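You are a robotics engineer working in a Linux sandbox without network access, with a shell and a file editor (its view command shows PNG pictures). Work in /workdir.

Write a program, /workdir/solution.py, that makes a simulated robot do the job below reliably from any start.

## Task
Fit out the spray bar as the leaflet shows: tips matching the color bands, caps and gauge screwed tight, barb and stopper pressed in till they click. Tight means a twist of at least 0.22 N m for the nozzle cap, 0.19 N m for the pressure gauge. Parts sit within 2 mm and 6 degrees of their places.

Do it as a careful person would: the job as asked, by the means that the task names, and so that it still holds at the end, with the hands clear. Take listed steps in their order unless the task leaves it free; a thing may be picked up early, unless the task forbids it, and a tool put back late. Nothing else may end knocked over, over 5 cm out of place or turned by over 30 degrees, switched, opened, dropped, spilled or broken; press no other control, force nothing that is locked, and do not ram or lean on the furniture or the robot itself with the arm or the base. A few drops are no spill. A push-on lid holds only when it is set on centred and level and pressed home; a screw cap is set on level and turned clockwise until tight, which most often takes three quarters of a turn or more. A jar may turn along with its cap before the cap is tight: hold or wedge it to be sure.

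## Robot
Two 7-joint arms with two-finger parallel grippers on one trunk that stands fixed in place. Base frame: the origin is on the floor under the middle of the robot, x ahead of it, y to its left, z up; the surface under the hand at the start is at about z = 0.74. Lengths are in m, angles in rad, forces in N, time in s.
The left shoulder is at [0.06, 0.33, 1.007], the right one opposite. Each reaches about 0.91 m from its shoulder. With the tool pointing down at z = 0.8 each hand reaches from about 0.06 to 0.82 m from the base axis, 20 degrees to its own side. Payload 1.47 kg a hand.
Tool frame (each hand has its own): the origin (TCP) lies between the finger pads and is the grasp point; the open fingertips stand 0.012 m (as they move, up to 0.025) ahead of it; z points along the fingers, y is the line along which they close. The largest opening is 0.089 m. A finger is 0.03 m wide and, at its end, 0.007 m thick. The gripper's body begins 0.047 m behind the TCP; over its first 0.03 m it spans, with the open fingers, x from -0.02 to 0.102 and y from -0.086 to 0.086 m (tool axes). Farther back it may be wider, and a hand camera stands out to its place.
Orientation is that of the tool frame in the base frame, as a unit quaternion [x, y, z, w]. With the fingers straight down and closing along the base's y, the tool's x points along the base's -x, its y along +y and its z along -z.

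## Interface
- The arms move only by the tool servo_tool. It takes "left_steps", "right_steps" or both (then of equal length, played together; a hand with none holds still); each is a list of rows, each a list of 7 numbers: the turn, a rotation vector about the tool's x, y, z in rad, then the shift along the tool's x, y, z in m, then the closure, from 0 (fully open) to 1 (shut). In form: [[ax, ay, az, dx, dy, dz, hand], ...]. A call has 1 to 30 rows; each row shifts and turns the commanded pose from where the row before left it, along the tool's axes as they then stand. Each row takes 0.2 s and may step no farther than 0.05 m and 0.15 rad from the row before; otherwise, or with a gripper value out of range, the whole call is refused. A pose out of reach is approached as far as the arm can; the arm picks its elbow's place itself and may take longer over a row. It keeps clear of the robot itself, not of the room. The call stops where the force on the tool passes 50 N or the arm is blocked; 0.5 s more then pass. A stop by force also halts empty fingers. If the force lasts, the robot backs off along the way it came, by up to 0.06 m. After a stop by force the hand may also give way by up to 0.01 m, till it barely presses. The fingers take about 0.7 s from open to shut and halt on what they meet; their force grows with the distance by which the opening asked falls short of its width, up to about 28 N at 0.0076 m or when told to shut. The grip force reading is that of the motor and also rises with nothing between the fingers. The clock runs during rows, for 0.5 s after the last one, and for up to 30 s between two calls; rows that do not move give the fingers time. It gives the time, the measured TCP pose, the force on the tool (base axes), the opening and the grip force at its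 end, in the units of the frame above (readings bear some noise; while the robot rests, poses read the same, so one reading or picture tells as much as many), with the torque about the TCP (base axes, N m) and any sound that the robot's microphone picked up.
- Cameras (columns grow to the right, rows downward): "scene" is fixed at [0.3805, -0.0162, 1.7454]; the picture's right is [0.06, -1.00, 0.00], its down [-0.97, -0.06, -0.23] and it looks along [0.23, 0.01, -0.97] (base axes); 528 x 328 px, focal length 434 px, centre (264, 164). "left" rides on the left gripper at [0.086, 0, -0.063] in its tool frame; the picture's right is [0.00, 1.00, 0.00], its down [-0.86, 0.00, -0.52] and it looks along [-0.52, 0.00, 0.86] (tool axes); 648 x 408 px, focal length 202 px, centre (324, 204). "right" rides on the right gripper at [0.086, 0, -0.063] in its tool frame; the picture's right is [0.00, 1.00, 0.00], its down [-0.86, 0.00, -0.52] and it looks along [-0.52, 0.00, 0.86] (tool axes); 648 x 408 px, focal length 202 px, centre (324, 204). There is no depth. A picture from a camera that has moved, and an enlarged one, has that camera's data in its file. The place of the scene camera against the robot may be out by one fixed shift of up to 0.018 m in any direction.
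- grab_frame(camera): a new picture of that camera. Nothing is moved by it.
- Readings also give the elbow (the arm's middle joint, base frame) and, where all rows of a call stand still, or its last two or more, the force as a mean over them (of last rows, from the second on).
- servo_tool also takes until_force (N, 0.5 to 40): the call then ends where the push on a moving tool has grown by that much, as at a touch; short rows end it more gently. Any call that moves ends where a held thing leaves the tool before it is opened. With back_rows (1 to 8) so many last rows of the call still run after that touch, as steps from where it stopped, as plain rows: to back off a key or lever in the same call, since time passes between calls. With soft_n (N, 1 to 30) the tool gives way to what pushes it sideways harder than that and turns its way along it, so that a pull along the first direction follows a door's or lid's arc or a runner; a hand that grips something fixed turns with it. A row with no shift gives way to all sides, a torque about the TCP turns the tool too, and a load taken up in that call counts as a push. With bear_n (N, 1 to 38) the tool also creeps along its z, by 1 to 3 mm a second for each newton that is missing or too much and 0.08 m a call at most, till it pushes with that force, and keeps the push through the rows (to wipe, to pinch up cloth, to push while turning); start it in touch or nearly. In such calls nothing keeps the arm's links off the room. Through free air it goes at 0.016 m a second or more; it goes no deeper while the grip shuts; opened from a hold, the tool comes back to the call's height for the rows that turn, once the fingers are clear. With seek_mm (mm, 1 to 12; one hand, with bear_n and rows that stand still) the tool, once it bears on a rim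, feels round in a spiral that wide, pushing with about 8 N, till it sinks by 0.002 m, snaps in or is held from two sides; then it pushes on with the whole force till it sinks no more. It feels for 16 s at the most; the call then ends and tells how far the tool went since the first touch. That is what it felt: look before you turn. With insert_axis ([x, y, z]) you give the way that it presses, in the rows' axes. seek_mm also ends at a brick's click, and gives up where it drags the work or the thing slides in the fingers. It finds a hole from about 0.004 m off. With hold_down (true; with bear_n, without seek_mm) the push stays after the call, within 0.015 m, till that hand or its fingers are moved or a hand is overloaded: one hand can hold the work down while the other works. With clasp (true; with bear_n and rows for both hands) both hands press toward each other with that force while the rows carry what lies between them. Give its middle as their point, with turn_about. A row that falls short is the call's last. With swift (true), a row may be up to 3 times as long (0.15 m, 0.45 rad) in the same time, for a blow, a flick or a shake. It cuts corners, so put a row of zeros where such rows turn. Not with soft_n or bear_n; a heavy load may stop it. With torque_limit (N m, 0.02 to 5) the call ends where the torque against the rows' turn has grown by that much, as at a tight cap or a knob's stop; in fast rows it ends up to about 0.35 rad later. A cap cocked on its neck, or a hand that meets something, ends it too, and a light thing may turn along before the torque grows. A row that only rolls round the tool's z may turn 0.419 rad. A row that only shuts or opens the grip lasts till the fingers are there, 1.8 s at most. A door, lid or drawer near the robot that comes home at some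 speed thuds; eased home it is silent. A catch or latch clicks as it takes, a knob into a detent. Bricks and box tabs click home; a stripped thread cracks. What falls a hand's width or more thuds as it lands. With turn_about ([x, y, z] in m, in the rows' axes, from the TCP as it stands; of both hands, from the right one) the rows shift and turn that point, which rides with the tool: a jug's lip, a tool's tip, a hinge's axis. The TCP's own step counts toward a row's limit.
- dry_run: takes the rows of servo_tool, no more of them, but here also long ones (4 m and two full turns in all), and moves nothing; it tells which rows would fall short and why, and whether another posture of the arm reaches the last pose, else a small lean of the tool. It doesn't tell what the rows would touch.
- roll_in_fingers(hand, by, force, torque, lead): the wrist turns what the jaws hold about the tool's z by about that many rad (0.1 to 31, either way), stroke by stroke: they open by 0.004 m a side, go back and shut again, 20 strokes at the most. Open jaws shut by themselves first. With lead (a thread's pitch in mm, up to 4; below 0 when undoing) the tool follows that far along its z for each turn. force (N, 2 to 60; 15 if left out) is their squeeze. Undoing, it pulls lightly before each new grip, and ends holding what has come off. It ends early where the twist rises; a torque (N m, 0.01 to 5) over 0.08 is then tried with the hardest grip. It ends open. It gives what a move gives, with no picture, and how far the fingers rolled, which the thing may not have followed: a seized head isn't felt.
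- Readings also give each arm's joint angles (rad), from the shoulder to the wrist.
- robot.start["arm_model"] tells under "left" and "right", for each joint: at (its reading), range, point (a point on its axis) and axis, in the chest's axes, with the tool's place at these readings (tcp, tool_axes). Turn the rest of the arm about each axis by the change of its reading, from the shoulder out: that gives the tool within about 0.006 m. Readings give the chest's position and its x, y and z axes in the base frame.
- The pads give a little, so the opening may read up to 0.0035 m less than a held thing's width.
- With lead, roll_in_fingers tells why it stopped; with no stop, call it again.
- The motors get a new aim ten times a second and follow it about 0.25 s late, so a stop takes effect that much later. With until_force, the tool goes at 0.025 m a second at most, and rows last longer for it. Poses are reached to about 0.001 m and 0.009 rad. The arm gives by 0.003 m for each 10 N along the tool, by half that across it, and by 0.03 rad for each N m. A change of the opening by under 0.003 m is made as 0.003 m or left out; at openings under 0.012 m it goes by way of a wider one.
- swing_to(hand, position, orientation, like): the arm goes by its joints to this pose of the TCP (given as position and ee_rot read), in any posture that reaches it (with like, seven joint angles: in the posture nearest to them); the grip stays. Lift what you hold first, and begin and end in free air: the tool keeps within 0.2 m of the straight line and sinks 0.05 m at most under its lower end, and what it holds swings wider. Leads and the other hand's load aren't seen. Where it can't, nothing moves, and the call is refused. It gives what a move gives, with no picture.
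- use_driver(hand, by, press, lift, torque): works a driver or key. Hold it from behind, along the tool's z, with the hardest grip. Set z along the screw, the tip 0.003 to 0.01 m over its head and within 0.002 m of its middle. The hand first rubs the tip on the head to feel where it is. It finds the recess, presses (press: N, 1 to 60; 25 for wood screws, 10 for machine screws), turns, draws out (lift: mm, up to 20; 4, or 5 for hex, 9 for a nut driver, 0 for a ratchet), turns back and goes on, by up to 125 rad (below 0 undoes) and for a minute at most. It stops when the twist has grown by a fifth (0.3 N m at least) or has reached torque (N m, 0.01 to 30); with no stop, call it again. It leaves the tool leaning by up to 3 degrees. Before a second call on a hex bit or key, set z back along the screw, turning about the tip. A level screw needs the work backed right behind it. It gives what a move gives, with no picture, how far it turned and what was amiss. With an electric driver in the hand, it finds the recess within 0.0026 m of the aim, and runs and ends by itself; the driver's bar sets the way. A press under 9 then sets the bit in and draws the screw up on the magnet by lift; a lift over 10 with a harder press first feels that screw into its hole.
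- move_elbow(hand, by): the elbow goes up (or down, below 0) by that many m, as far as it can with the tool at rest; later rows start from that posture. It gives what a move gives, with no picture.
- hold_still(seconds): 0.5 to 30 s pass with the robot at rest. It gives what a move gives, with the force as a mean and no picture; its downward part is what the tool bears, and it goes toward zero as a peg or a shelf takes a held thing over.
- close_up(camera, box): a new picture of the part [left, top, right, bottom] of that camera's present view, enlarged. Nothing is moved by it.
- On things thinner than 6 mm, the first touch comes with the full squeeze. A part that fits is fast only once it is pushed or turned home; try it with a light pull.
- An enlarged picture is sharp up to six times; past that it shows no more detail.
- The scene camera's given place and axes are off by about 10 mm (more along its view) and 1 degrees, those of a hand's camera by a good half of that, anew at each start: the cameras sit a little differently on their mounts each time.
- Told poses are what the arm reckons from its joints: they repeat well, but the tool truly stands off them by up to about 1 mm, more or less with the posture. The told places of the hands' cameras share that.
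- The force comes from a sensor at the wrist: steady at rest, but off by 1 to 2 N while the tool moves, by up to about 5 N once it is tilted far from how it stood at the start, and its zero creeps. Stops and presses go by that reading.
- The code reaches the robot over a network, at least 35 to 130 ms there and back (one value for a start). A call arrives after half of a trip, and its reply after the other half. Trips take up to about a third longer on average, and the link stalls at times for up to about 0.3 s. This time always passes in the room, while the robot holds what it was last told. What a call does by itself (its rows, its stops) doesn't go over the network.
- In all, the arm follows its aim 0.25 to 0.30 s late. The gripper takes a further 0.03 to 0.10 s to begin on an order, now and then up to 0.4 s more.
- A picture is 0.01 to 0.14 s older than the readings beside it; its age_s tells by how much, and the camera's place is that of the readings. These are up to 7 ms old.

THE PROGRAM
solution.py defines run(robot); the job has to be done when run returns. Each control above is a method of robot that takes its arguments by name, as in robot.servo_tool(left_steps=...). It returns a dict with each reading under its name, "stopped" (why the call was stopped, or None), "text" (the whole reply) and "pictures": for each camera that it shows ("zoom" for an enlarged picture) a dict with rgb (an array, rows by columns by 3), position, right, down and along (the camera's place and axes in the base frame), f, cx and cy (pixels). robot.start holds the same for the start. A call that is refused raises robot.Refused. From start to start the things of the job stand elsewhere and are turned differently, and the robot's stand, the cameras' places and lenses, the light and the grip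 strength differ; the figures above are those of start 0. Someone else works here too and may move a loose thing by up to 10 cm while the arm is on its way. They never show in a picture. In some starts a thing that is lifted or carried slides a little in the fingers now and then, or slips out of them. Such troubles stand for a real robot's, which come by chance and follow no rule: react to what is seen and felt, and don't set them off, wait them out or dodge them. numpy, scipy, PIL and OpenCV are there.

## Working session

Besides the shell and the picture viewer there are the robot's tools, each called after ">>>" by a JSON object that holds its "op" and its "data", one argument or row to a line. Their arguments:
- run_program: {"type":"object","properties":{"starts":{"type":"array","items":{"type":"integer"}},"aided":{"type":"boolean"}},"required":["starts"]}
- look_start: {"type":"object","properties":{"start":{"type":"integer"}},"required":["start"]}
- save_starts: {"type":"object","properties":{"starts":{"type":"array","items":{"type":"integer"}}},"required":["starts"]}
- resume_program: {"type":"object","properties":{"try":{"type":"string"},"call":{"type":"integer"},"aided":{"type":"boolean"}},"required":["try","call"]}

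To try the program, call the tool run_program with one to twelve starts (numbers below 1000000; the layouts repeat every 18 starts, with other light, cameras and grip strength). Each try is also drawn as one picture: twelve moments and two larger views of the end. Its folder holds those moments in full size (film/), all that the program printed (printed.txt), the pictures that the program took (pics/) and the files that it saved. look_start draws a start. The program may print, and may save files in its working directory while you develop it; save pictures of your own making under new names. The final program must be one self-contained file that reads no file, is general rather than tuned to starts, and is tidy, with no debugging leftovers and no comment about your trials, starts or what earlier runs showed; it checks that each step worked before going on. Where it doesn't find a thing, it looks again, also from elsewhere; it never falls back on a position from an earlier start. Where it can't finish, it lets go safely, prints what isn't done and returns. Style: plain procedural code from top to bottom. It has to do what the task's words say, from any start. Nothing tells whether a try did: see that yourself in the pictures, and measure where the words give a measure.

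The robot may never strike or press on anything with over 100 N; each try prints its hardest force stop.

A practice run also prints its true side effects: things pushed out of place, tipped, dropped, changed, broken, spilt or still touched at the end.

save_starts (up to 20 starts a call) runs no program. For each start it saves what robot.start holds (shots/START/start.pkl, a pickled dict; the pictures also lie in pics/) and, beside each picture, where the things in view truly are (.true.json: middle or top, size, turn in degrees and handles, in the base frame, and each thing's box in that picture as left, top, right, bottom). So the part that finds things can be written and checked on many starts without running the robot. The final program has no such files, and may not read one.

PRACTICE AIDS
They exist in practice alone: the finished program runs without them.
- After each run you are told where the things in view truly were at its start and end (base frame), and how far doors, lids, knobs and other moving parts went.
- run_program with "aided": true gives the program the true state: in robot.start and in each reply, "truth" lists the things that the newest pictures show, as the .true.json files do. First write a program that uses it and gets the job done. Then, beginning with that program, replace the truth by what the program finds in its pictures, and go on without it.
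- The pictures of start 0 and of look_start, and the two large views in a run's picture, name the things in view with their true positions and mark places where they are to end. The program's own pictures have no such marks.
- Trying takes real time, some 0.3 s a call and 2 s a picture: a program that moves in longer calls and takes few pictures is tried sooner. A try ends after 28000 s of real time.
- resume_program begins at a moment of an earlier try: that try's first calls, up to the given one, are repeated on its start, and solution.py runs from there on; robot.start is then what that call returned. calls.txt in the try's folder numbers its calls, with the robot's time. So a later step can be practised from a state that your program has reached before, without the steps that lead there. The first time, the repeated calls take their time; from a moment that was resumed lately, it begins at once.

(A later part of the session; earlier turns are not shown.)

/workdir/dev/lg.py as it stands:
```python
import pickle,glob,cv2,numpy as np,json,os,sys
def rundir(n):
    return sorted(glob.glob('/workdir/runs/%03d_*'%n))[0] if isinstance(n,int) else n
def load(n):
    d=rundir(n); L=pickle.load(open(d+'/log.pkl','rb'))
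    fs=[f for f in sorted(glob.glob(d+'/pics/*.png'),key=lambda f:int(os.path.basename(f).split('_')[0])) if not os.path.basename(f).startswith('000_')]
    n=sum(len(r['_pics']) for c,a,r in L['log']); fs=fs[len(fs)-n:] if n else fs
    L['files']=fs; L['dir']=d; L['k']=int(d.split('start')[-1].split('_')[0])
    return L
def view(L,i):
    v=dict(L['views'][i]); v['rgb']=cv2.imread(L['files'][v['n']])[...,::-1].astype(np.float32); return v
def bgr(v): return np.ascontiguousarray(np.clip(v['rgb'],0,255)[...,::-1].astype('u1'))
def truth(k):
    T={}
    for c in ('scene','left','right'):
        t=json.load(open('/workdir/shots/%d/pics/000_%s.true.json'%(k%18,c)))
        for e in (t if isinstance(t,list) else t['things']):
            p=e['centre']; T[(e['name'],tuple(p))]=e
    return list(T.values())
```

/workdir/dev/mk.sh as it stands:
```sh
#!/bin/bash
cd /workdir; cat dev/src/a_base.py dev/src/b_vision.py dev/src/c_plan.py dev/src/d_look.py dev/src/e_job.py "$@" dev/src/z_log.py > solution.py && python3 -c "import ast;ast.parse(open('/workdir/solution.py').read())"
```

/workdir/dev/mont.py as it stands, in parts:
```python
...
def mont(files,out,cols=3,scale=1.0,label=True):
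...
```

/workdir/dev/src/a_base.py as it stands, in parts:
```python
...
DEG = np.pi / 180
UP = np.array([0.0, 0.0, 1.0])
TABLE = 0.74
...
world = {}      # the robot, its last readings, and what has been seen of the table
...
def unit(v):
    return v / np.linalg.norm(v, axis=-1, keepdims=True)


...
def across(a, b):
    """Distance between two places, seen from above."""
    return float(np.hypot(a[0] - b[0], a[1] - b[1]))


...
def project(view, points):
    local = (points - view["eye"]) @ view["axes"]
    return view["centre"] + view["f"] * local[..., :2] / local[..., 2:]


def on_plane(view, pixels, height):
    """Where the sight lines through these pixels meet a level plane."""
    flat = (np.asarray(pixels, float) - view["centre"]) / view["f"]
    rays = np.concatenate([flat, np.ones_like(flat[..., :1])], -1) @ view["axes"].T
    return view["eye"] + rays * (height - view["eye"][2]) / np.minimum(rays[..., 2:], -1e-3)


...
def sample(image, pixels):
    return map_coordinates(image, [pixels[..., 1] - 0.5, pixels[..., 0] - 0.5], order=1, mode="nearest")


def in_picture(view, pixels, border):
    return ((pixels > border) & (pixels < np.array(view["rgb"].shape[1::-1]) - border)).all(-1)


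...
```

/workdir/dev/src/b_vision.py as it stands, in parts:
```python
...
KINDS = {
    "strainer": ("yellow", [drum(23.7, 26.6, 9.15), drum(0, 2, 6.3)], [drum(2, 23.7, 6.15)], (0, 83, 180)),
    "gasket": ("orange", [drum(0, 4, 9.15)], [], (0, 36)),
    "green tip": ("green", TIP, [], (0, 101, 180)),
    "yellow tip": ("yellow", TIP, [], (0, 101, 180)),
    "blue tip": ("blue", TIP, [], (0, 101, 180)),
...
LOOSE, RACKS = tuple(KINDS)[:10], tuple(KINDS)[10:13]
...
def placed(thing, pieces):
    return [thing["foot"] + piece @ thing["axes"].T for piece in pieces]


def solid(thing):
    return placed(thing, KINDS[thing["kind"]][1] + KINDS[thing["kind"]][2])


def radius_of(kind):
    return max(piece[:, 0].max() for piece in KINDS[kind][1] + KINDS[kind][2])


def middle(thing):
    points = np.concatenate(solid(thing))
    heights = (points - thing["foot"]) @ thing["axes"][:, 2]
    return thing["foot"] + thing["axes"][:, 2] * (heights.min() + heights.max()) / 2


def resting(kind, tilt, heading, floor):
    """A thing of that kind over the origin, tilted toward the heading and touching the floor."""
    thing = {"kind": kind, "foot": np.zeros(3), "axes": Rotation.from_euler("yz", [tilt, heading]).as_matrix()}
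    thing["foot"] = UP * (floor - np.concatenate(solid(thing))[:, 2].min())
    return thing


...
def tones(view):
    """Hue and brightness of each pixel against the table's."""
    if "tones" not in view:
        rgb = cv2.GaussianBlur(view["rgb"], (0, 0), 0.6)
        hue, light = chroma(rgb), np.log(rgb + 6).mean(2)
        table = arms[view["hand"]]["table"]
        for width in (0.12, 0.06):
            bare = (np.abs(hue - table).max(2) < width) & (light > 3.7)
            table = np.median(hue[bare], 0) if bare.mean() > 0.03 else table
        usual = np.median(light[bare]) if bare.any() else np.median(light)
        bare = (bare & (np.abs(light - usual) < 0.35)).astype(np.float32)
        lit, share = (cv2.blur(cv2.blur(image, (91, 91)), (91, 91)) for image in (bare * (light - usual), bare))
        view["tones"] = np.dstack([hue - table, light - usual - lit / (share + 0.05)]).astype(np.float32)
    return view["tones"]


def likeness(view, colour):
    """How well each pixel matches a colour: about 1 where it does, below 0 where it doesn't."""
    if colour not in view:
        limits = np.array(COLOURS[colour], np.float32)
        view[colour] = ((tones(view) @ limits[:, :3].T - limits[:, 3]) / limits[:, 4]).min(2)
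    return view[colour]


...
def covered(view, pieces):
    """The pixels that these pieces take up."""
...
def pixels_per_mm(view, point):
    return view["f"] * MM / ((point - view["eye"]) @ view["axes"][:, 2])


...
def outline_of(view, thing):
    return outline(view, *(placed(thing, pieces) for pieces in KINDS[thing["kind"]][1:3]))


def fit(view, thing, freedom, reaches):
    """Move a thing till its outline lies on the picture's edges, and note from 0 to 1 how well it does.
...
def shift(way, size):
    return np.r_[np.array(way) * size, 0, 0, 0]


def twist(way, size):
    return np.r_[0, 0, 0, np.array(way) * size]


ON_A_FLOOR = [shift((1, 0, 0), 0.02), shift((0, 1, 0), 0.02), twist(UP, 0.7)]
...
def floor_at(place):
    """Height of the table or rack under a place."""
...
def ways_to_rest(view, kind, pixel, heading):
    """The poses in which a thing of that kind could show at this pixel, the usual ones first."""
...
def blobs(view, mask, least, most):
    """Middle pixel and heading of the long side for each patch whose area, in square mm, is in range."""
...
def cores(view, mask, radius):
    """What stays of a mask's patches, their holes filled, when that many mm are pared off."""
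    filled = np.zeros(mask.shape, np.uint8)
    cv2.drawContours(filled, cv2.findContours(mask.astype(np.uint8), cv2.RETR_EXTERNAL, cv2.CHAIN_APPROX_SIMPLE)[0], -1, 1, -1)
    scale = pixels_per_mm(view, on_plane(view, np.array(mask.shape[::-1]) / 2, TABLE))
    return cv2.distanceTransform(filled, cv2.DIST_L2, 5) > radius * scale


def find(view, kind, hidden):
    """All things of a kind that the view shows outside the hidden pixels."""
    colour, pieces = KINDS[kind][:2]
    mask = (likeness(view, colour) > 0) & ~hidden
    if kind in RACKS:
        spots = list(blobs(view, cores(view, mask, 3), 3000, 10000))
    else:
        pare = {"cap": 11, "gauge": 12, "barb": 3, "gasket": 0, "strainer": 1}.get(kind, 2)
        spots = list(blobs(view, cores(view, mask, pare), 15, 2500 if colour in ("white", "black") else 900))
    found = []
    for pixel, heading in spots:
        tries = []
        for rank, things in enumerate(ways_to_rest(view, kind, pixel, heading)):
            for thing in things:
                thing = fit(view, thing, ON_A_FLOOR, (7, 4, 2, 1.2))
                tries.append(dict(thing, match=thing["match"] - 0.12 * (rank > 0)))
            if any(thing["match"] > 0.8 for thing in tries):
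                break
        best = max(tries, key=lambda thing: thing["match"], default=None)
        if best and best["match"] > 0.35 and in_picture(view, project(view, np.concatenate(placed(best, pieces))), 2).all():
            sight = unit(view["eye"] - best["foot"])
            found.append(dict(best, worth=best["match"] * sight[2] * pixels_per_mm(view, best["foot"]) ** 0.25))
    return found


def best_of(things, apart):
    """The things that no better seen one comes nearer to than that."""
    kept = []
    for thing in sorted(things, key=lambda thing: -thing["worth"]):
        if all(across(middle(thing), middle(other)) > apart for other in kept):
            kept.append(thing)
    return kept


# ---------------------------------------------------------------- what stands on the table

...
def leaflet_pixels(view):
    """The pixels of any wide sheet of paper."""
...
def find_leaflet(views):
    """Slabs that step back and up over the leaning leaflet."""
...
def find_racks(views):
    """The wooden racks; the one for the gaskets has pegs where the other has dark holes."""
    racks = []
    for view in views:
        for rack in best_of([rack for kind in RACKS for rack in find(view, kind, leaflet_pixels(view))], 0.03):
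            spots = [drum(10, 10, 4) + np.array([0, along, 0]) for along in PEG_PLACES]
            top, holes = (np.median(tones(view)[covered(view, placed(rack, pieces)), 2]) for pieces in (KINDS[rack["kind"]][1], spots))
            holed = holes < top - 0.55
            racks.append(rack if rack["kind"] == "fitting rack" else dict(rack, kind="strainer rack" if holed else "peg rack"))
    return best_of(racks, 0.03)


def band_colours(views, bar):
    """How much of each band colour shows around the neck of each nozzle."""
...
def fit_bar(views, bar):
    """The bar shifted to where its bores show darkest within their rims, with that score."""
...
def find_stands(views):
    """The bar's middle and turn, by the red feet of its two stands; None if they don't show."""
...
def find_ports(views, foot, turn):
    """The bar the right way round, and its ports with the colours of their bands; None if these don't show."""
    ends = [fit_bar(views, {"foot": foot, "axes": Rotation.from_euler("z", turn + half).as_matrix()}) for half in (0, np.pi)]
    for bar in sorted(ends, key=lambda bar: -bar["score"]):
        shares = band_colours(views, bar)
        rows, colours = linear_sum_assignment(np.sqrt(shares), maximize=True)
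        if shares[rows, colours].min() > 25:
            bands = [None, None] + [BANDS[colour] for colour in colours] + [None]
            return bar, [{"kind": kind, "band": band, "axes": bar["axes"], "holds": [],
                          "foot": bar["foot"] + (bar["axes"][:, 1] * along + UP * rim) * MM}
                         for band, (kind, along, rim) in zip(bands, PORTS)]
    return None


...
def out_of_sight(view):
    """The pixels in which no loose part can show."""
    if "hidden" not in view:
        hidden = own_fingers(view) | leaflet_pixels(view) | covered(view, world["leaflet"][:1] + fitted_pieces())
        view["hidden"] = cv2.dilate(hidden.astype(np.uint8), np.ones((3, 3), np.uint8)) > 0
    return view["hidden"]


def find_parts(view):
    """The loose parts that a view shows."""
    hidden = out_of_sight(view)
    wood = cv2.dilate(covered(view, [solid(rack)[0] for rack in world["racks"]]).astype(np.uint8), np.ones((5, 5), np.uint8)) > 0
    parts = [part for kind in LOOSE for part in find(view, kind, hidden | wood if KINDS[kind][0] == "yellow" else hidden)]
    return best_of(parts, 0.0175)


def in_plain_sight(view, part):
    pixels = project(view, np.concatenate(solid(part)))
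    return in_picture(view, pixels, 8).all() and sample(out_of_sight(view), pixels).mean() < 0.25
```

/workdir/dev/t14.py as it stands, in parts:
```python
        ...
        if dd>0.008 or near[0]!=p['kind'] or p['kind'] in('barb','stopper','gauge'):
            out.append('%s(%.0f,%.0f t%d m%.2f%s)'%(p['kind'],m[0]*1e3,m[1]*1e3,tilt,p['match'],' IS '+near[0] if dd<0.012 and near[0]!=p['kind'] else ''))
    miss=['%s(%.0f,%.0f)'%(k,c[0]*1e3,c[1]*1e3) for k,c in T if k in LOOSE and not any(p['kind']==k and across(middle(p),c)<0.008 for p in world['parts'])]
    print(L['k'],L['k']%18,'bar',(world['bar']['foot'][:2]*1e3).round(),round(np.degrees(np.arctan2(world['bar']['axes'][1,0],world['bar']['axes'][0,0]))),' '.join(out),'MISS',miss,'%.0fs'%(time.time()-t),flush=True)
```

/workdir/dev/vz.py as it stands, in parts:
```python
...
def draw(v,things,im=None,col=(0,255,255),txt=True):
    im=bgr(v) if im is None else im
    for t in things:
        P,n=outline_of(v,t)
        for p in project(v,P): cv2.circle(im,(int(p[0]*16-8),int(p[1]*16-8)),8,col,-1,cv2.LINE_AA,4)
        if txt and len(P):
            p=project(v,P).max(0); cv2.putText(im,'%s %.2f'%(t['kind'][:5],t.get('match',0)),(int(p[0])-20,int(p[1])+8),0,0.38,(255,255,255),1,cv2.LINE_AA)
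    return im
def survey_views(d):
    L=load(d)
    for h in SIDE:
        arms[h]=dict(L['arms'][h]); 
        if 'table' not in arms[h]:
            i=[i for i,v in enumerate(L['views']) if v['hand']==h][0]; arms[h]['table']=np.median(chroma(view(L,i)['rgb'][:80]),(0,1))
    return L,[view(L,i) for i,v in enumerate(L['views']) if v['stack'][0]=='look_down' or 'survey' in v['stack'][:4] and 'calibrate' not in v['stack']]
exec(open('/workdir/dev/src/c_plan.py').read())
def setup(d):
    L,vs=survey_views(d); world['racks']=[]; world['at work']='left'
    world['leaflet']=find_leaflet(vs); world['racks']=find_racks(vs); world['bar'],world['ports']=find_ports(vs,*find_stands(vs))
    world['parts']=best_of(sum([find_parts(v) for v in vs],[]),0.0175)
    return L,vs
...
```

View /workdir/v/a.png

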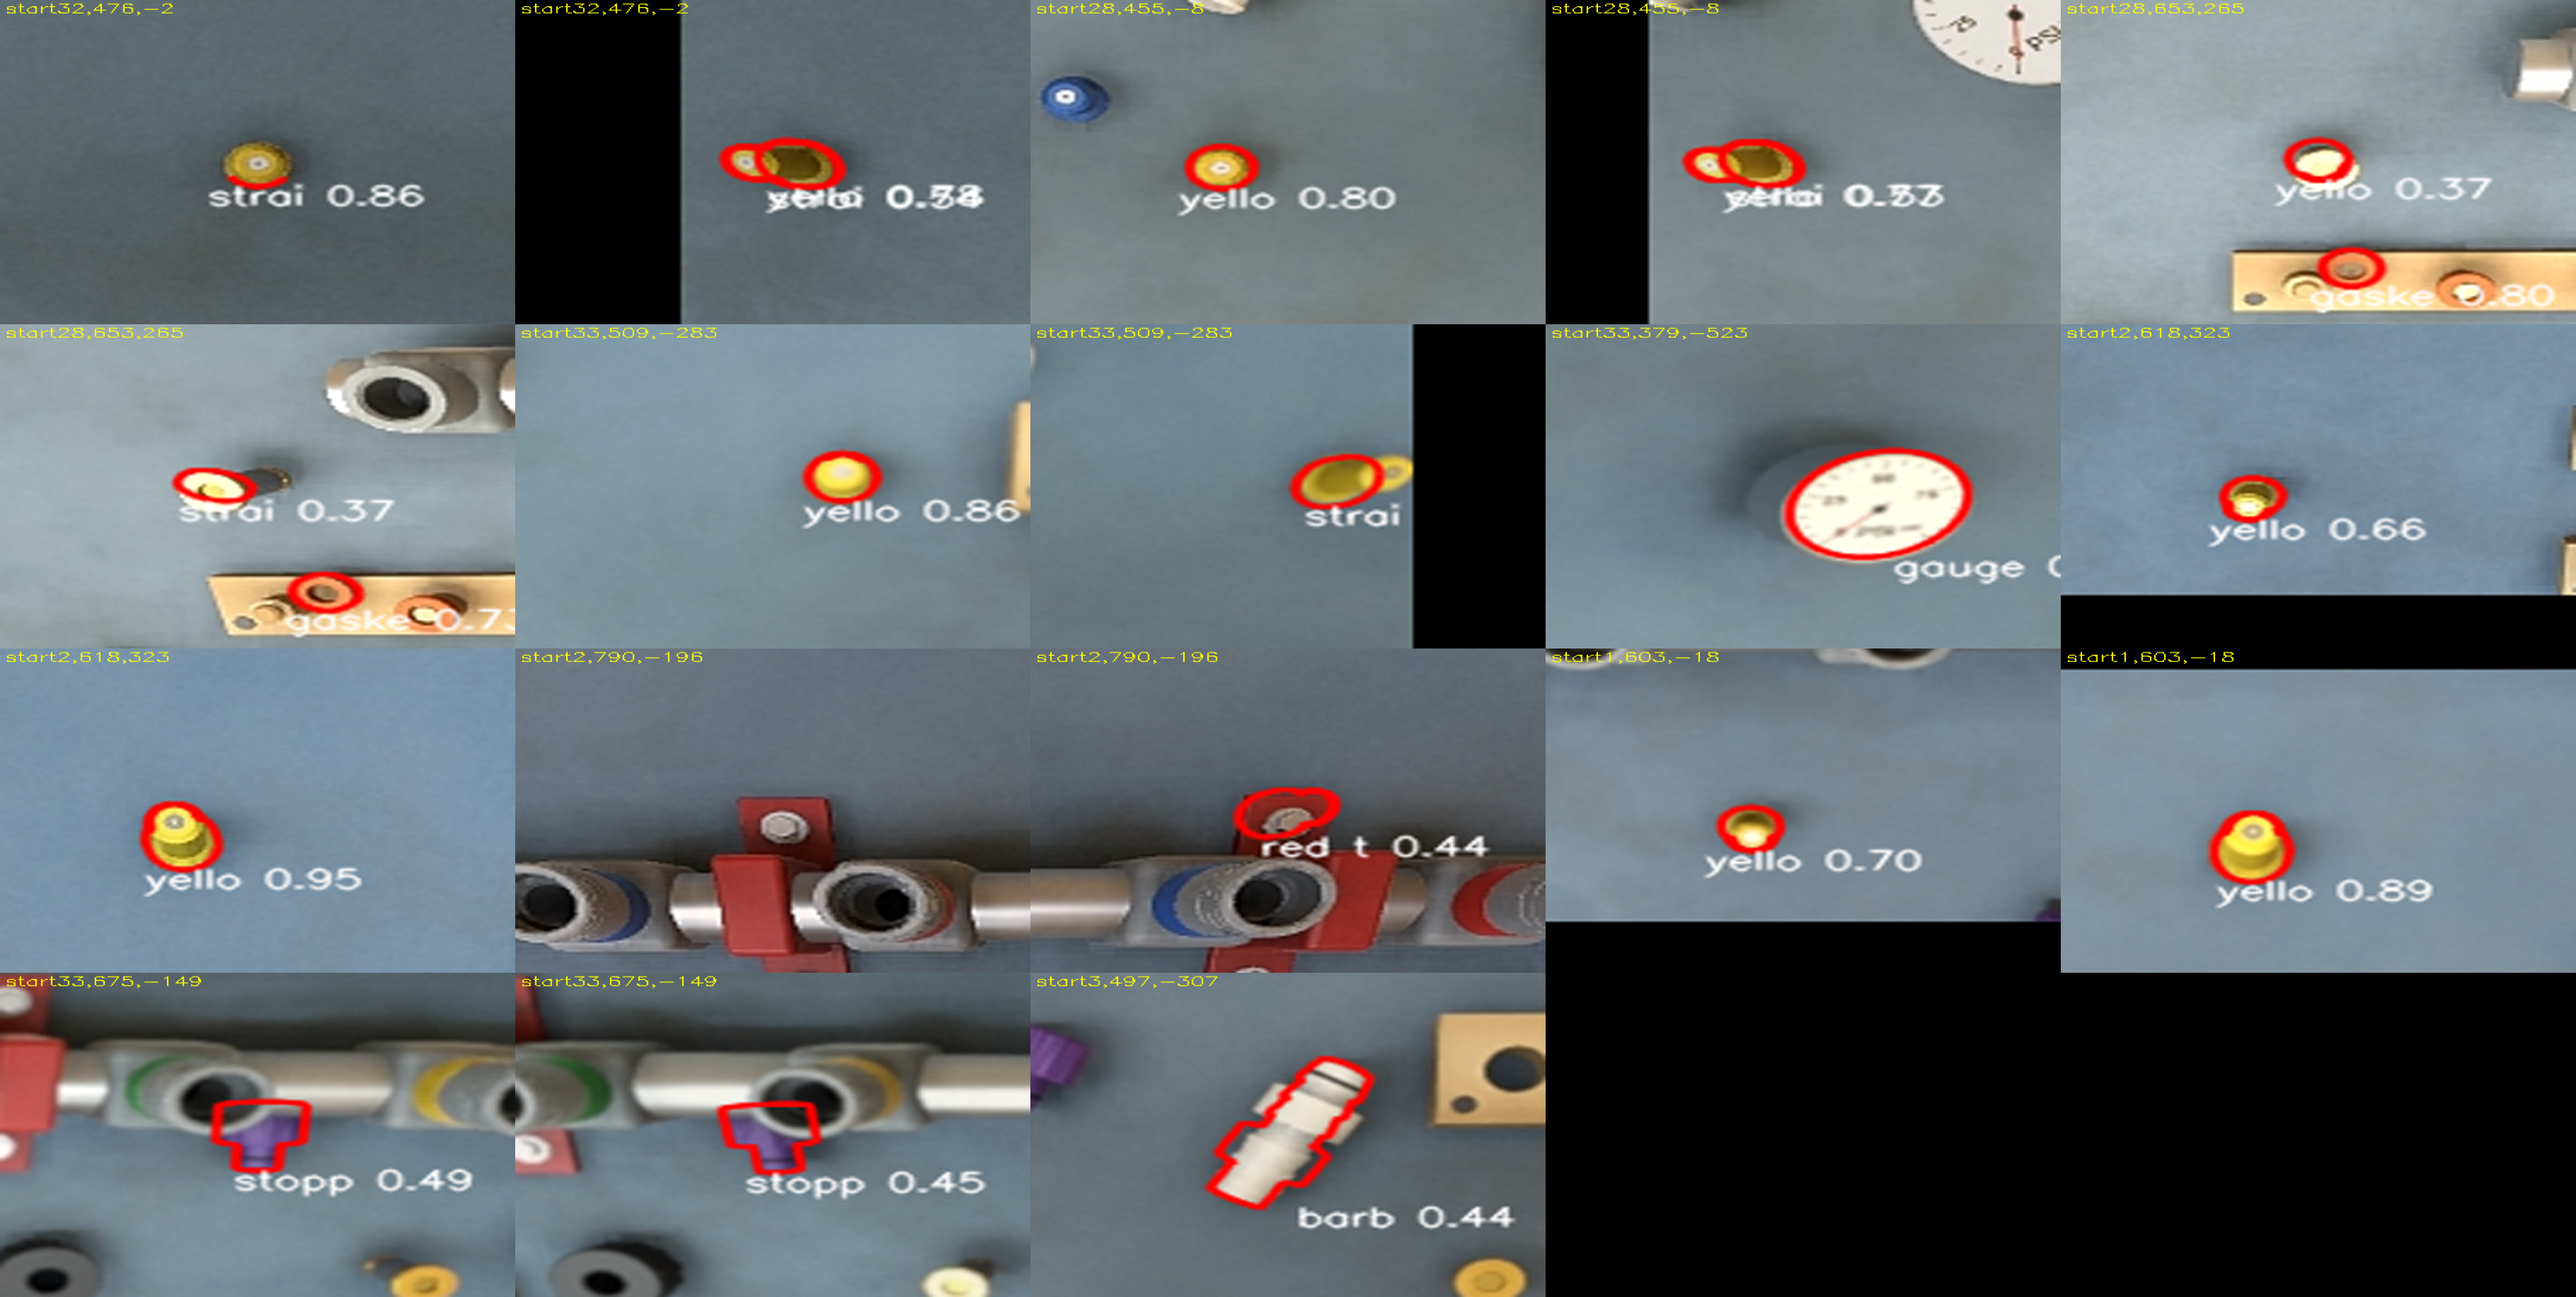

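```bash
cd /workdir && cat > dev/t16.py <<'EOF'
exec(open('/workdir/dev/vz.py').read())
L,vs=setup('/workdir/runs/017_start31')
mont([draw(v,find_parts(v),col=(0,0,255)) for v in vs if 'survey' in v['stack'] or 1][:7],'/workdir/v/a.png',3,0.62)
EOF
python3 dev/t16.py
```

```text
(no output)
```

View /workdir/v/a.png

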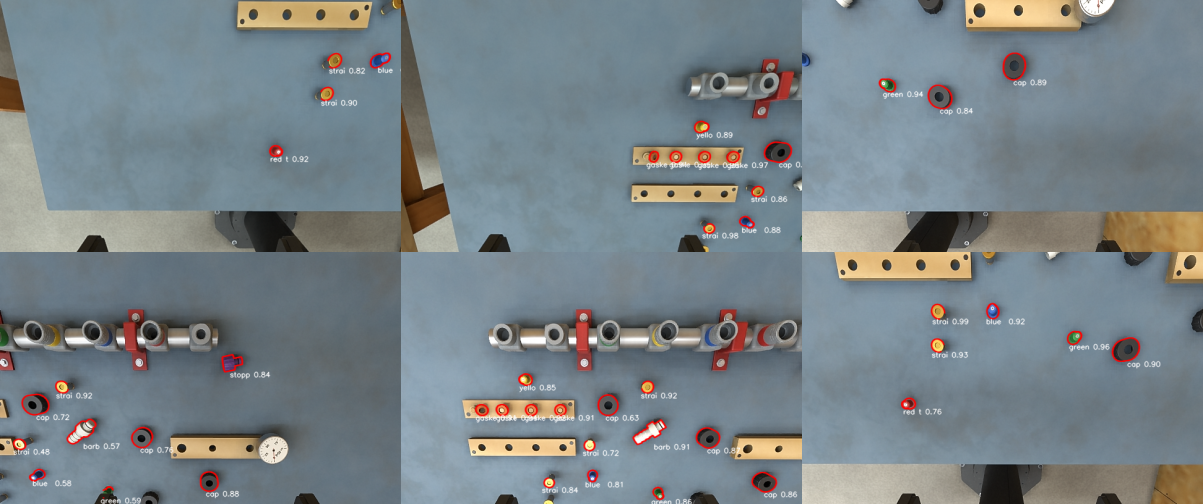

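```bash
cd /workdir && cat > dev/t16.py <<'EOF'
exec(open('/workdir/dev/vz.py').read())
L,vs=setup('/workdir/runs/017_start31')
rack=[r for r in world['racks'] if r['kind']=='fitting rack'][0]; print(rack['foot'],rack['axes'][:,1])
for v in vs:
  for z in (0,0.005,0.01,0.015):
    for s in (1,):
        g=resting('gauge',0,0,TABLE+z); g['foot']=g['foot']+np.r_[(rack['foot']-0.055*rack['axes'][:,1]*np.sign(rack['axes'][1,1]))[:2],0]
        if in_picture(v,project(v,g['foot']+UP*0.044),0):
            g=fit(v,g,ON_A_FLOOR,(20,12,7,4,2,1.2)); print(v['call'],z,((g['foot']-rack['foot'])*1e3).round(1),round(g['match'],2))
import glob
for d in sorted(glob.glob('/workdir/runs/017_*'))+sorted(glob.glob('/workdir/runs/010_*'))+['/workdir/runs/011_start0']:
    L,vs=setup(d)
    print(L['k']%18,[(p['kind'],round(p['foot'][2],3)) for p in world['parts'] if p['kind']!='gasket' and floor_at(middle(p))>TABLE],[(e['name'][-8:],e['centre'][2]) for e in truth(L['k']) if 'gasket' not in e['name'] and floor_at(np.array(e['centre']))>TABLE],len(world['leaflet']),world['leaflet'] and (world['leaflet'][0].min(0)*1e3).round()[:2],[r['kind'][0] for r in world['racks']])
EOF
python3 dev/t16.py
```

```text
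[ 0.61711556 -0.32710525  0.74      ] [-0.00339229 -0.99999425  0.        ]
24 0 [ 11.9 -50.3   0. ] 0.13
24 0.005 [ 14.1 -47.4   5. ] 0.14
24 0.01 [ 16.  -46.5  10. ] 0.12
24 0.015 [ 16.4 -50.6  15. ] 0.09
4 [] [] 7 [ 828. -304.] ['p', 'f', 's']
5 [] [] 7 [ 838. -220.] ['p', 'f', 's']
6 [] [] 7 [ 758. -342.] ['p', 'f', 's']
7 [] [] 7 [ 794. -182.] ['f', 'p', 's']
9 [] [] 7 [ 798. -312.] ['p', 'f', 's']
10 [] [] 7 [ 772. -154.] ['p', 'f', 's']
11 [] [] 7 [ 828. -192.] ['f', 'p', 's', 'p', 'p']
13 [] [] 0 [] ['p', 'f', 's']
14 [] [] 7 [ 856. -134.] ['p', 'f', 's']
15 [] [] 7 [ 756. -320.] ['f', 'p', 's']
16 [] [] 7 [ 870. -196.] ['f', 'p', 's']
17 [] [] 7 [ 796. -314.] ['p', 'f', 's']
1 [] [] 7 [ 774. -392.] ['f', 'p', 's']
11 [] [] 7 [ 828. -210.] ['f', 'p', 's']
12 [] [] 7 [864.  14.] ['p', 'f', 's']
2 [] [] 7 [ 836. -266.] ['f', 'p', 's']
3 [] [] 7 [ 760. -512.] ['p', 'f', 's']
8 [] [] 7 [ 870. -198.] ['p', 'f', 's']
0 [] [] 7 [ 738. -122.] ['f', 'p', 's']
```

```bash
cd /workdir && cat > dev/t16.py <<'EOF'
exec(open('/workdir/dev/vz.py').read())
L,vs=setup('/workdir/runs/017_start31')
rack=[r for r in world['racks'] if r['kind']=='fitting rack'][0]
ims=[]
for v in vs:
    P=rack['foot']+np.array([0,-0.07,0.03])
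    if in_picture(v,project(v,P),-30):
        im=draw(v,[rack],col=(0,0,255)); p=project(v,P).astype(int); im=cv2.copyMakeBorder(im,150,150,200,200,0)[p[1]+150-63:p[1]+150+63,p[0]+100:p[0]+300]; ims.append(im); print(v['call'],v['eye'])
        m=likeness(v,'white')>0
        for px,h in blobs(v,cores(v,m,12),15,2500): print(px,[on_plane(v,px,TABLE+z).round(3) for z in (0.044,0.06)])
        print([ (p['match'],p['foot']) for p in find(v,'gauge',np.zeros(m.shape,bool))], out_of_sight(v)[p[1],p[0]] if in_picture(v,p,0) else '')
L,vs=setup('/workdir/runs/017_start29')
print([(r['kind'],r['foot'].round(3),round(r['match'],2)) for r in world['racks']])
ims+=[draw(v,world['racks'],col=(0,0,255)) for v in vs if any(in_picture(v,project(v,r['foot']),0) for r in world['racks'][3:])]
mont(ims,'/workdir/v/a.png',3,0.6)
EOF
python3 dev/t16.py
```

```text
22 [ 0.4618649  -0.29578867  1.12184176]
[] False
24 [ 0.74445786 -0.29684905  1.12107225]
[ 50.15454545 133.76545455] [array([ 0.801, -0.055,  0.784]), array([ 0.798, -0.067,  0.8  ])]
[139.78023599 134.46755162] [array([ 0.8  , -0.135,  0.784]), array([ 0.798, -0.143,  0.8  ])]
[243.60833333 132.725     ] [array([ 0.801, -0.228,  0.784]), array([ 0.799, -0.231,  0.8  ])]
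[309.17676768 136.83333333] [array([ 0.798, -0.286,  0.784]), array([ 0.795, -0.286,  0.8  ])]
[] False
[('fitting rack', array([ 0.521, -0.233,  0.74 ]), 0.82), ('peg rack', array([0.591, 0.244, 0.74 ]), 0.83), ('strainer rack', array([0.519, 0.243, 0.74 ]), 0.89), ('peg rack', array([0.52 , 0.273, 0.74 ]), 0.61), ('peg rack', array([ 0.524, -0.267,  0.74 ]), 0.47)]
```

View /workdir/v/a.png

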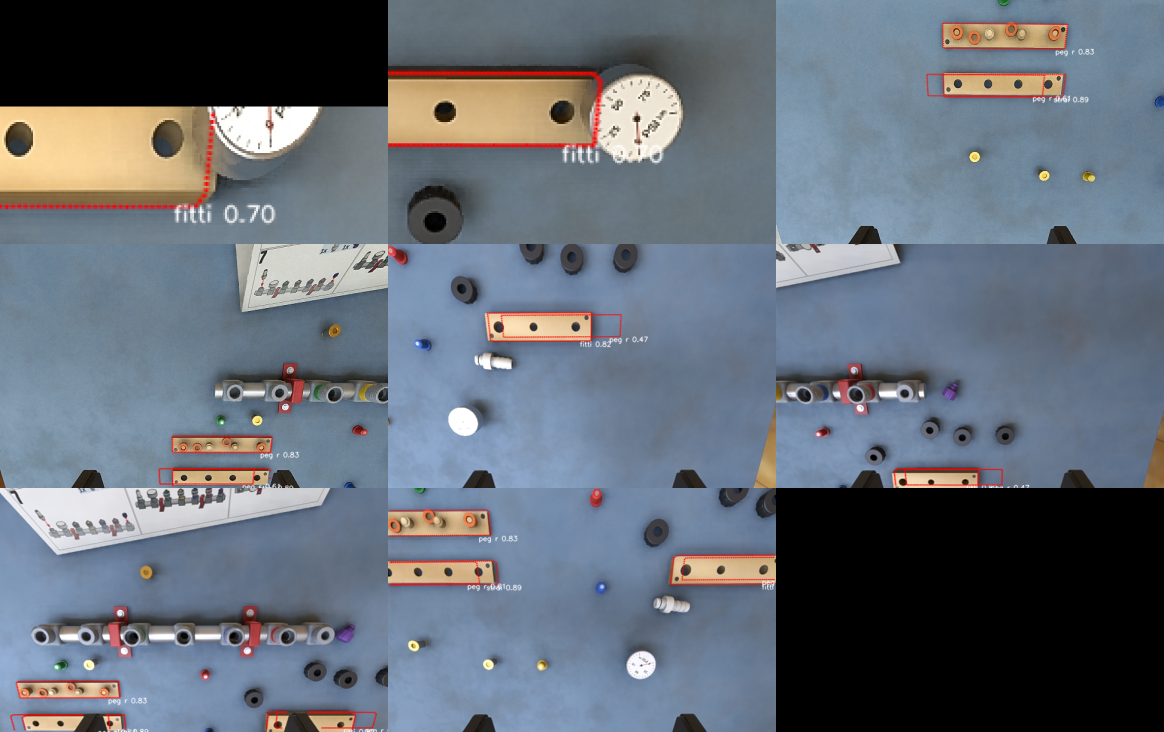

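```bash
cd /workdir && python3 - <<'EOF'
import re
p='dev/src/b_vision.py'; s=open(p).read()
a=s.index('def find(view, kind, hidden):'); b=s.index('def best_of(')
s=s[:a]+'''def find(view, kind, hidden):
    """The poses in which things of a kind would explain what the view shows outside the hidden pixels."""
    colour, pieces = KINDS[kind][:2]
    mask = (likeness(view, colour) > 0) & ~hidden
    if kind in RACKS:
        spots = list(blobs(view, cores(view, mask, 3), 3000, 10000))
    else:
        pare = {"cap": 11, "gauge": 12, "barb": 3, "gasket": 0, "strainer": 1}.get(kind, 2)
        spots = list(blobs(view, cores(view, mask, pare), 15, 2500 if colour in ("white", "black") else 900))
    found = []
    for pixel, heading in spots:
        for rank, things in enumerate(ways_to_rest(view, kind, pixel, heading)):
            tries = [fit(view, thing, ON_A_FLOOR, (7, 4, 2, 1.2)) for thing in things]
            for thing in sorted(tries, key=lambda thing: -thing["match"])[:2]:
                if thing["match"] > 0.3 and in_picture(view, project(view, np.concatenate(placed(thing, pieces))), 2).all():
                    sight = unit(view["eye"] - thing["foot"])[2] * pixels_per_mm(view, thing["foot"]) ** 0.25
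                    found.append(dict(thing, rank=rank, sight=sight, worth=thing["match"] * sight))
    return found


'''+s[b:]
s=s.replace('''    return best_of(racks, 0.03)


def band''','''    racks = best_of(racks, 0.05)
    return [rack for number, rack in enumerate(racks) if rack["kind"] not in [other["kind"] for other in racks[:number]]]


def band''')
a=s.index('def find_parts(view):')
s=s[:a]+'''def in_plain_sight(view, part):
    pixels = project(view, np.concatenate(solid(part)))
    return in_picture(view, pixels, 8).all() and sample(out_of_sight(view), pixels).mean() < 0.25


def find_parts(views):
    """The loose parts that some views show; each is judged by all the views that have it in plain sight."""
    nearby = [shift((1, 0, 0), 0.002), shift((0, 1, 0), 0.002), twist(UP, 0.05)]
    parts = []
    for view in views:
        wood = cv2.dilate(covered(view, [solid(rack)[0] for rack in world["racks"]]).astype(np.uint8), np.ones((5, 5), np.uint8)) > 0
        wood &= tones(view)[..., 1] < -0.25
        for kind in LOOSE:
            for part in find(view, kind, out_of_sight(view) | (wood & (KINDS[kind][0] in ("yellow", "white")))):
                matches = [fit(other, part, nearby, (2.5, 1.2))["match"] for other in views
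                           if other is not view and in_plain_sight(other, part)]
                agreed = (part["match"] + sum(matches) + 0.2) / (len(matches) + 1.4) - 0.08 * part["rank"]
                if agreed > 0.33:
                    parts.append(dict(part, agreed=agreed, worth=agreed + 0.1 * part["worth"]))
    return best_of(parts, 0.0175)
'''
open(p,'w').write(s)
p='dev/vz.py'; s=open(p).read()
s=s.replace("world['parts']=best_of(sum([find_parts(v) for v in vs],[]),0.0175)","world['parts']=find_parts(vs)")
s=s.replace("if v['stack'][0]=='look_down' or 'survey' in v['stack'][:4] and 'calibrate' not in v['stack']]","if ('survey' in v['stack'][:4] or 'take_in_the_table' in v['stack'][:3]) and 'calibrate' not in v['stack']]")
open(p,'w').write(s)
p='dev/t14.py'; s=open(p).read()
s=s.replace("p['match'],' IS","p['agreed'],' IS").replace("    miss=[","    low=min(p['agreed'] for p in world['parts'] if any(k==p['kind'] and across(middle(p),c)<0.008 for k,c in T))\n    miss=[").replace("'MISS',miss,","'MISS',miss,'low %.2f'%low,len(vs),")
open(p,'w').write(s)
EOF
python3 dev/t14.py
```

```text
22 4 bar [750. -34.] 0 barb(654,-455 t97 m0.74) stopper(459,-161 t90 m0.69) gauge(768,-320 t0 m0.58) gauge(791,-325 t50 m0.36) MISS [] low 0.68 7 4s
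23 5 bar [700. -34.] 0 stopper(613,-224 t90 m0.66) barb(400,-53 t97 m0.65) gauge(698,-413 t0 m0.49) gauge(702,-435 t50 m0.44) strainer(715,171 t83 m0.42) strainer(653,382 t83 m0.42) MISS [] low 0.60 7 5s
24 6 bar [700.  14.] 0 barb(455,-203 t97 m0.75) stopper(629,0 t90 m0.66) gauge(648,-191 t0 m0.40) MISS [] low 0.65 7 5s
25 7 bar [700.  14.] 0 barb(727,-315 t97 m0.74) stopper(442,-1 t90 m0.65) gauge(463,-245 t0 m0.47) MISS [] low 0.49 7 5s
27 9 bar [690. -34.] -3 barb(377,-122 t97 m0.68) stopper(588,2 t90 m0.64) gauge(345,-278 t0 m0.51) red tip(738,78 t101 m0.41) red tip(705,-165 t101 m0.41) red tip(710,-136 t180 m0.38) cap(715,-264 t0 m0.38) red tip(738,-148 t101 m0.35) barb(701,-69 t0 m0.36) MISS [] low 0.65 7 5s
28 10 bar [700. -34.] 0 barb(545,1 t97 m0.73) stopper(665,26 t90 m0.66) gauge(508,-99 t0 m0.49) strainer(718,-188 t83 m0.33) MISS ['strainer(654,266)'] low 0.45 7 5s
29 11 bar [700.  16.] 0 stopper(699,-267 t90 m0.73) barb(467,-151 t97 m0.71) gauge(371,-99 t0 m0.50) MISS [] low 0.56 7 4s
31 13 bar [798. -84.] 0 barb(648,-86 t97 m0.75) stopper(764,-351 t90 m0.74) gauge(625,-422 t0 m0.61) gauge(618,-443 t50 m0.43) MISS [] low 0.69 7 5s
32 14 bar [748.  16.] 0 stopper(708,-334 t90 m0.73) barb(630,-206 t97 m0.72) gauge(613,-68 t0 m0.58) MISS [] low 0.61 7 5s
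33 15 bar [ 700. -186.] 0 barb(550,-170 t97 m0.69) stopper(675,-149 t90 m0.49) gauge(379,-523 t0 m0.44) gauge(373,-546 t50 m0.37) MISS [] low 0.61 7 5s
34 16 bar [750. -84.] 0 barb(479,11 t97 m0.70) stopper(676,-222 t90 m0.70) gauge(556,-452 t0 m0.55) gauge(572,-466 t50 m0.34) MISS [] low 0.66 7 4s
35 17 bar [700.  16.] 0 barb(530,-351 t97 m0.77) stopper(482,-189 t90 m0.71) gauge(435,-336 t0 m0.64) strainer(467,398 t83 m0.41) gauge(449,-355 t50 m0.40) MISS [] low 0.60 7 5sTraceback (most recent call last):
  File "/workdir/dev/t14.py", line 6, in <module>
    t=time.time(); L,vs=setup(d); T=[(tk(e['name']),np.array(e['centre'])) for e in truth(L['k'])]
                        ~~~~~^^^
  File "<string>", line 23, in setup
  File "<string>", line 411, in find_stands
cv2.error: OpenCV(4.12.0) :-1: error: (-5:Bad argument) in function 'filter2D'
> Overload resolution failed:
>  - src is not a numpy array, neither a scalar
>  - Expected Ptr<cv::UMat> for argument 'src'
```

```bash
cd /workdir && python3 - <<'EOF'
p='dev/vz.py'; s=open(p).read()
a=s.index("    return L,[view(L,i)"); b=s.index("exec(open('/workdir/dev/src/c_plan")
s=s[:a]+"    return L,[view(L,i) for i,v in enumerate(L['views']) if v['f']<400 and 'calibrate' not in v['stack'] and v['call']<=32][:7]\n"+s[b:]
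s=s.replace("find_ports(vs,*find_stands(vs))","find_ports(vs,*find_stands(vs[:6]))").replace("world['leaflet']=find_leaflet(vs); world['racks']=find_racks(vs)","world['leaflet']=find_leaflet(vs[:6]); world['racks']=find_racks(vs[:6])")
open(p,'w').write(s)
EOF
cat > dev/t16.py <<'EOF'
exec(open('/workdir/dev/vz.py').read())
L,vs=setup('/workdir/runs/017_start28')
P=np.array([0.654,0.266,0.7666])
for v in vs:
    p=project(v,P).astype(int)
    if in_picture(v,p,5): print(v['call'],v['rgb'][p[1],p[0]-9:p[0]+10:3].astype(int).tolist(),tones(v)[p[1],p[0]+5].round(2),likeness(v,'yellow')[p[1],p[0]-9:p[0]+10:3].round(1))
for d in ('010_start1','011_start0'): L,vs=survey_views('/workdir/runs/'+d); print([(v['call'],round(v['f'])) for v in L['views']][:16],len(vs))
EOF
python3 dev/t16.py
```

```text
13 [[149, 157, 156], [255, 255, 221], [255, 255, 209], [255, 255, 187], [255, 255, 182], [255, 255, 212], [255, 255, 220]] [ 0.09 -0.31  0.31] [-0.6 -0.2  0.   0.3  0.4 -0.  -0.2]
26 [[255, 254, 224], [235, 212, 147], [255, 252, 146], [251, 234, 124], [255, 255, 215], [255, 255, 205], [96, 88, 74]] [ 0.09 -0.18  0.41] [-0.3  0.4  1.   1.1 -0.   0.1 -0.4]
[(5, 808), (7, 808), (8, 808), (10, 344), (12, 344), (16, 808), (18, 808), (19, 808), (21, 344), (23, 344), (25, 344), (27, 344)] 6
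[(6, 808), (8, 808), (9, 808), (11, 344), (13, 344), (17, 808), (19, 808), (20, 808), (22, 344), (24, 344), (26, 344), (28, 344), (30, 344), (32, 464), (35, 1005), (44, 1110)] 7
```

```bash
cd /workdir && python3 - <<'EOF'
p='dev/src/b_vision.py'; s=open(p).read()
s=s.replace('''        rgb = cv2.GaussianBlur(view["rgb"], (0, 0), 0.6)
''','''        glare = (view["rgb"][..., :2].min(2) > 252) * np.clip((240 - view["rgb"][..., 2]) / 20, 0, 1)
        rgb = cv2.GaussianBlur(view["rgb"] + glare[..., None] * np.float32([64, 64, 0]), (0, 0), 0.6)
''')
a=s.index('def best_of('); b=s.index('# ---------------------------------------------------------------- what stands')
s=s[:a]+'''def overlap(thing, other):
    """Whether a thing's middle lies on or right beside another thing, seen from above."""
    footprint = cv2.convexHull(np.concatenate(solid(other))[:, :2].astype(np.float32))
    return cv2.pointPolygonTest(footprint, tuple(middle(thing)[:2]), True) > -0.65 * radius_of(thing["kind"])


def best_of(things):
    """The things that no better seen one overlaps."""
    kept = []
    for thing in sorted(things, key=lambda thing: -thing["worth"]):
        if not any(overlap(thing, other) for other in kept):
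            kept.append(thing)
    return kept


'''+s[b:]
s=s.replace("leaflet_pixels(view))], 0.03):","leaflet_pixels(view))]):").replace("racks = best_of(racks, 0.05)","racks = best_of(racks)").replace("return best_of(parts, 0.0175)","return best_of(parts)")
s=s.replace('''    ends = [fit_bar(views, {"foot": foot, "axes": Rotation.from_euler("z", turn + half).as_matrix()}) for half in (0, np.pi)]
    for bar in sorted(ends, key=lambda bar: -bar["score"]):''','''    ends = [max((fit_bar(views, {"foot": foot, "axes": Rotation.from_euler("z", turn + half + off * DEG).as_matrix()})
                 for off in np.arange(-4, 4.1, 0.5)), key=lambda bar: bar["score"]) for half in (0, np.pi)]
    for bar in sorted(ends, key=lambda bar: -bar["score"]):''')
open(p,'w').write(s)
EOF
python3 dev/t14.py
```

```text
22 4 bar [750. -34.] 0 barb(654,-455 t97 m0.74) stopper(459,-161 t90 m0.69) gauge(768,-320 t0 m0.58) MISS [] low 0.68 7 4s
23 5 bar [700. -34.] 0 stopper(613,-224 t90 m0.66) barb(400,-53 t97 m0.65) gauge(698,-413 t0 m0.49) strainer(715,171 t83 m0.42) strainer(653,382 t83 m0.42) MISS [] low 0.60 7 4s
24 6 bar [700.  14.] 0 barb(455,-203 t97 m0.75) stopper(629,0 t90 m0.66) gauge(648,-191 t0 m0.40) MISS [] low 0.66 7 5s
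25 7 bar [700.  14.] 0 barb(727,-315 t97 m0.74) stopper(442,-1 t90 m0.65) gauge(463,-245 t0 m0.47) MISS [] low 0.55 7 4s
27 9 bar [700. -34.] 0 barb(377,-122 t97 m0.68) stopper(588,2 t90 m0.64) gauge(345,-278 t0 m0.51) MISS [] low 0.65 7 5s
28 10 bar [700. -34.] 0 barb(545,1 t97 m0.73) stopper(665,26 t90 m0.66) gauge(508,-99 t0 m0.49) strainer(718,-188 t83 m0.33) MISS [] low 0.50 7 5s
29 11 bar [700.  16.] 0 stopper(699,-267 t90 m0.73) barb(467,-151 t97 m0.71) gauge(371,-99 t0 m0.50) strainer(396,316 t83 m0.35) MISS [] low 0.56 7 4s
31 13 bar [798. -84.] 0 barb(648,-86 t97 m0.75) stopper(764,-351 t90 m0.74) gauge(625,-422 t0 m0.61) MISS [] low 0.71 7 5s
32 14 bar [748.  16.] 0 stopper(708,-334 t90 m0.73) barb(630,-206 t97 m0.72) gauge(613,-68 t0 m0.58) MISS [] low 0.61 7 5s
33 15 bar [ 700. -186.] 0 barb(550,-170 t97 m0.69) stopper(675,-149 t90 m0.49) gauge(379,-523 t0 m0.45) MISS [] low 0.61 7 4s
34 16 bar [750. -84.] 0 barb(479,11 t97 m0.70) stopper(676,-222 t90 m0.70) gauge(556,-452 t0 m0.55) MISS [] low 0.66 7 4s
35 17 bar [700.  16.] 0 barb(530,-351 t97 m0.77) stopper(482,-189 t90 m0.71) gauge(435,-336 t0 m0.64) strainer(467,398 t83 m0.41) MISS [] low 0.60 7 4s
1 1 bar [698. -34.] 0 barb(425,-358 t97 m0.72) stopper(537,-109 t90 m0.57) gauge(548,-384 t0 m0.55) strainer(450,413 t83 m0.43) MISS [] low 0.45 6 3s
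11 11 bar [700.  16.] 0 stopper(699,-267 t90 m0.72) barb(467,-150 t97 m0.72) gauge(371,-98 t0 m0.52) yellow tip(722,-214 t0 m0.38) strainer(801,53 t83 m0.34) MISS [] low 0.57 6 3s
12 12 bar [800.  16.] 0 barb(541,151 t97 m0.73) stopper(720,79 t90 m0.53) gauge(705,-149 t0 m0.51) strainer(666,42 t83 m0.42) strainer(775,439 t83 m0.43) strainer(736,390 t83 m0.35) MISS [] low 0.51 6 3s
2 2 bar [750. -84.] 0 barb(654,-130 t97 m0.71) stopper(689,-469 t90 m0.71) gauge(519,-79 t0 m0.53) red tip(790,-196 t0 m0.46) strainer(768,164 t83 m0.42) gasket(494,608 t0 m0.36) MISS [] low 0.66 6 4s
3 3 bar [ 700. -184.] 0 stopper(522,-241 t90 m0.70) gauge(419,-502 t0 m0.47) barb(497,-307 t97 m0.46) strainer(433,-379 t83 m0.38) MISS [] low 0.66 6 3s
8 8 bar [750. -36.] 0 stopper(477,-313 t90 m0.74) barb(694,-448 t97 m0.69) gauge(539,-149 t0 m0.52) MISS [] low 0.54 6 3s
0 0 bar [698.  14.] 0 stopper(346,-142 t90 m0.65) gauge(459,11 t0 m0.57) barb(661,-63 t97 m0.46) strainer(720,-222 t0 m0.43) MISS [] low 0.40 7 5s
```

```bash
cd /workdir && cat > dev/t15.py <<'EOF'
exec(open('/workdir/dev/vz.py').read())
ims=[]
for spec in sys.argv[1:]:
    d,x,y=spec.split(','); L,vs=setup('/workdir/runs/'+d); P=np.array([float(x)/1e3,float(y)/1e3,0.75])
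    c=[v for v in vs if in_picture(v,project(v,P),5)]
    c.sort(key=lambda v:across(v['eye'],P))
    for v in c[:2]:
        p=project(v,P).astype(int); cr=lambda im:cv2.resize(cv2.copyMakeBorder(im,50,50,50,50,0)[p[1]:p[1]+100,p[0]:p[0]+100],None,fx=2,fy=2,interpolation=cv2.INTER_CUBIC)
        im=cr(bgr(v))
        for t in [q for q in world['parts'] if across(middle(q),P)<0.03]:
            for q in project(v,outline_of(v,t)[0])[::2]: cv2.circle(im,tuple(((q-p+50)*2).astype(int)),1,(0,0,255),-1)
        cv2.putText(im,spec[9:],(3,12),0,0.4,(0,255,255)); ims.append(im)
while len(ims)%6: ims.append(0*ims[0])
cv2.imwrite('/workdir/v/a.png',np.vstack([np.hstack(ims[i:i+6]) for i in range(0,len(ims),6)]))
EOF
python3 dev/t15.py 017_start23,715,171 017_start23,653,382 017_start35,467,398 010_start1,450,413 010_start12,666,42 010_start12,775,439 010_start2,768,164 010_start3,497,-307 010_start3,433,-379 010_start11,722,-214 017_start28,718,-188
```

```text
(no output)
```

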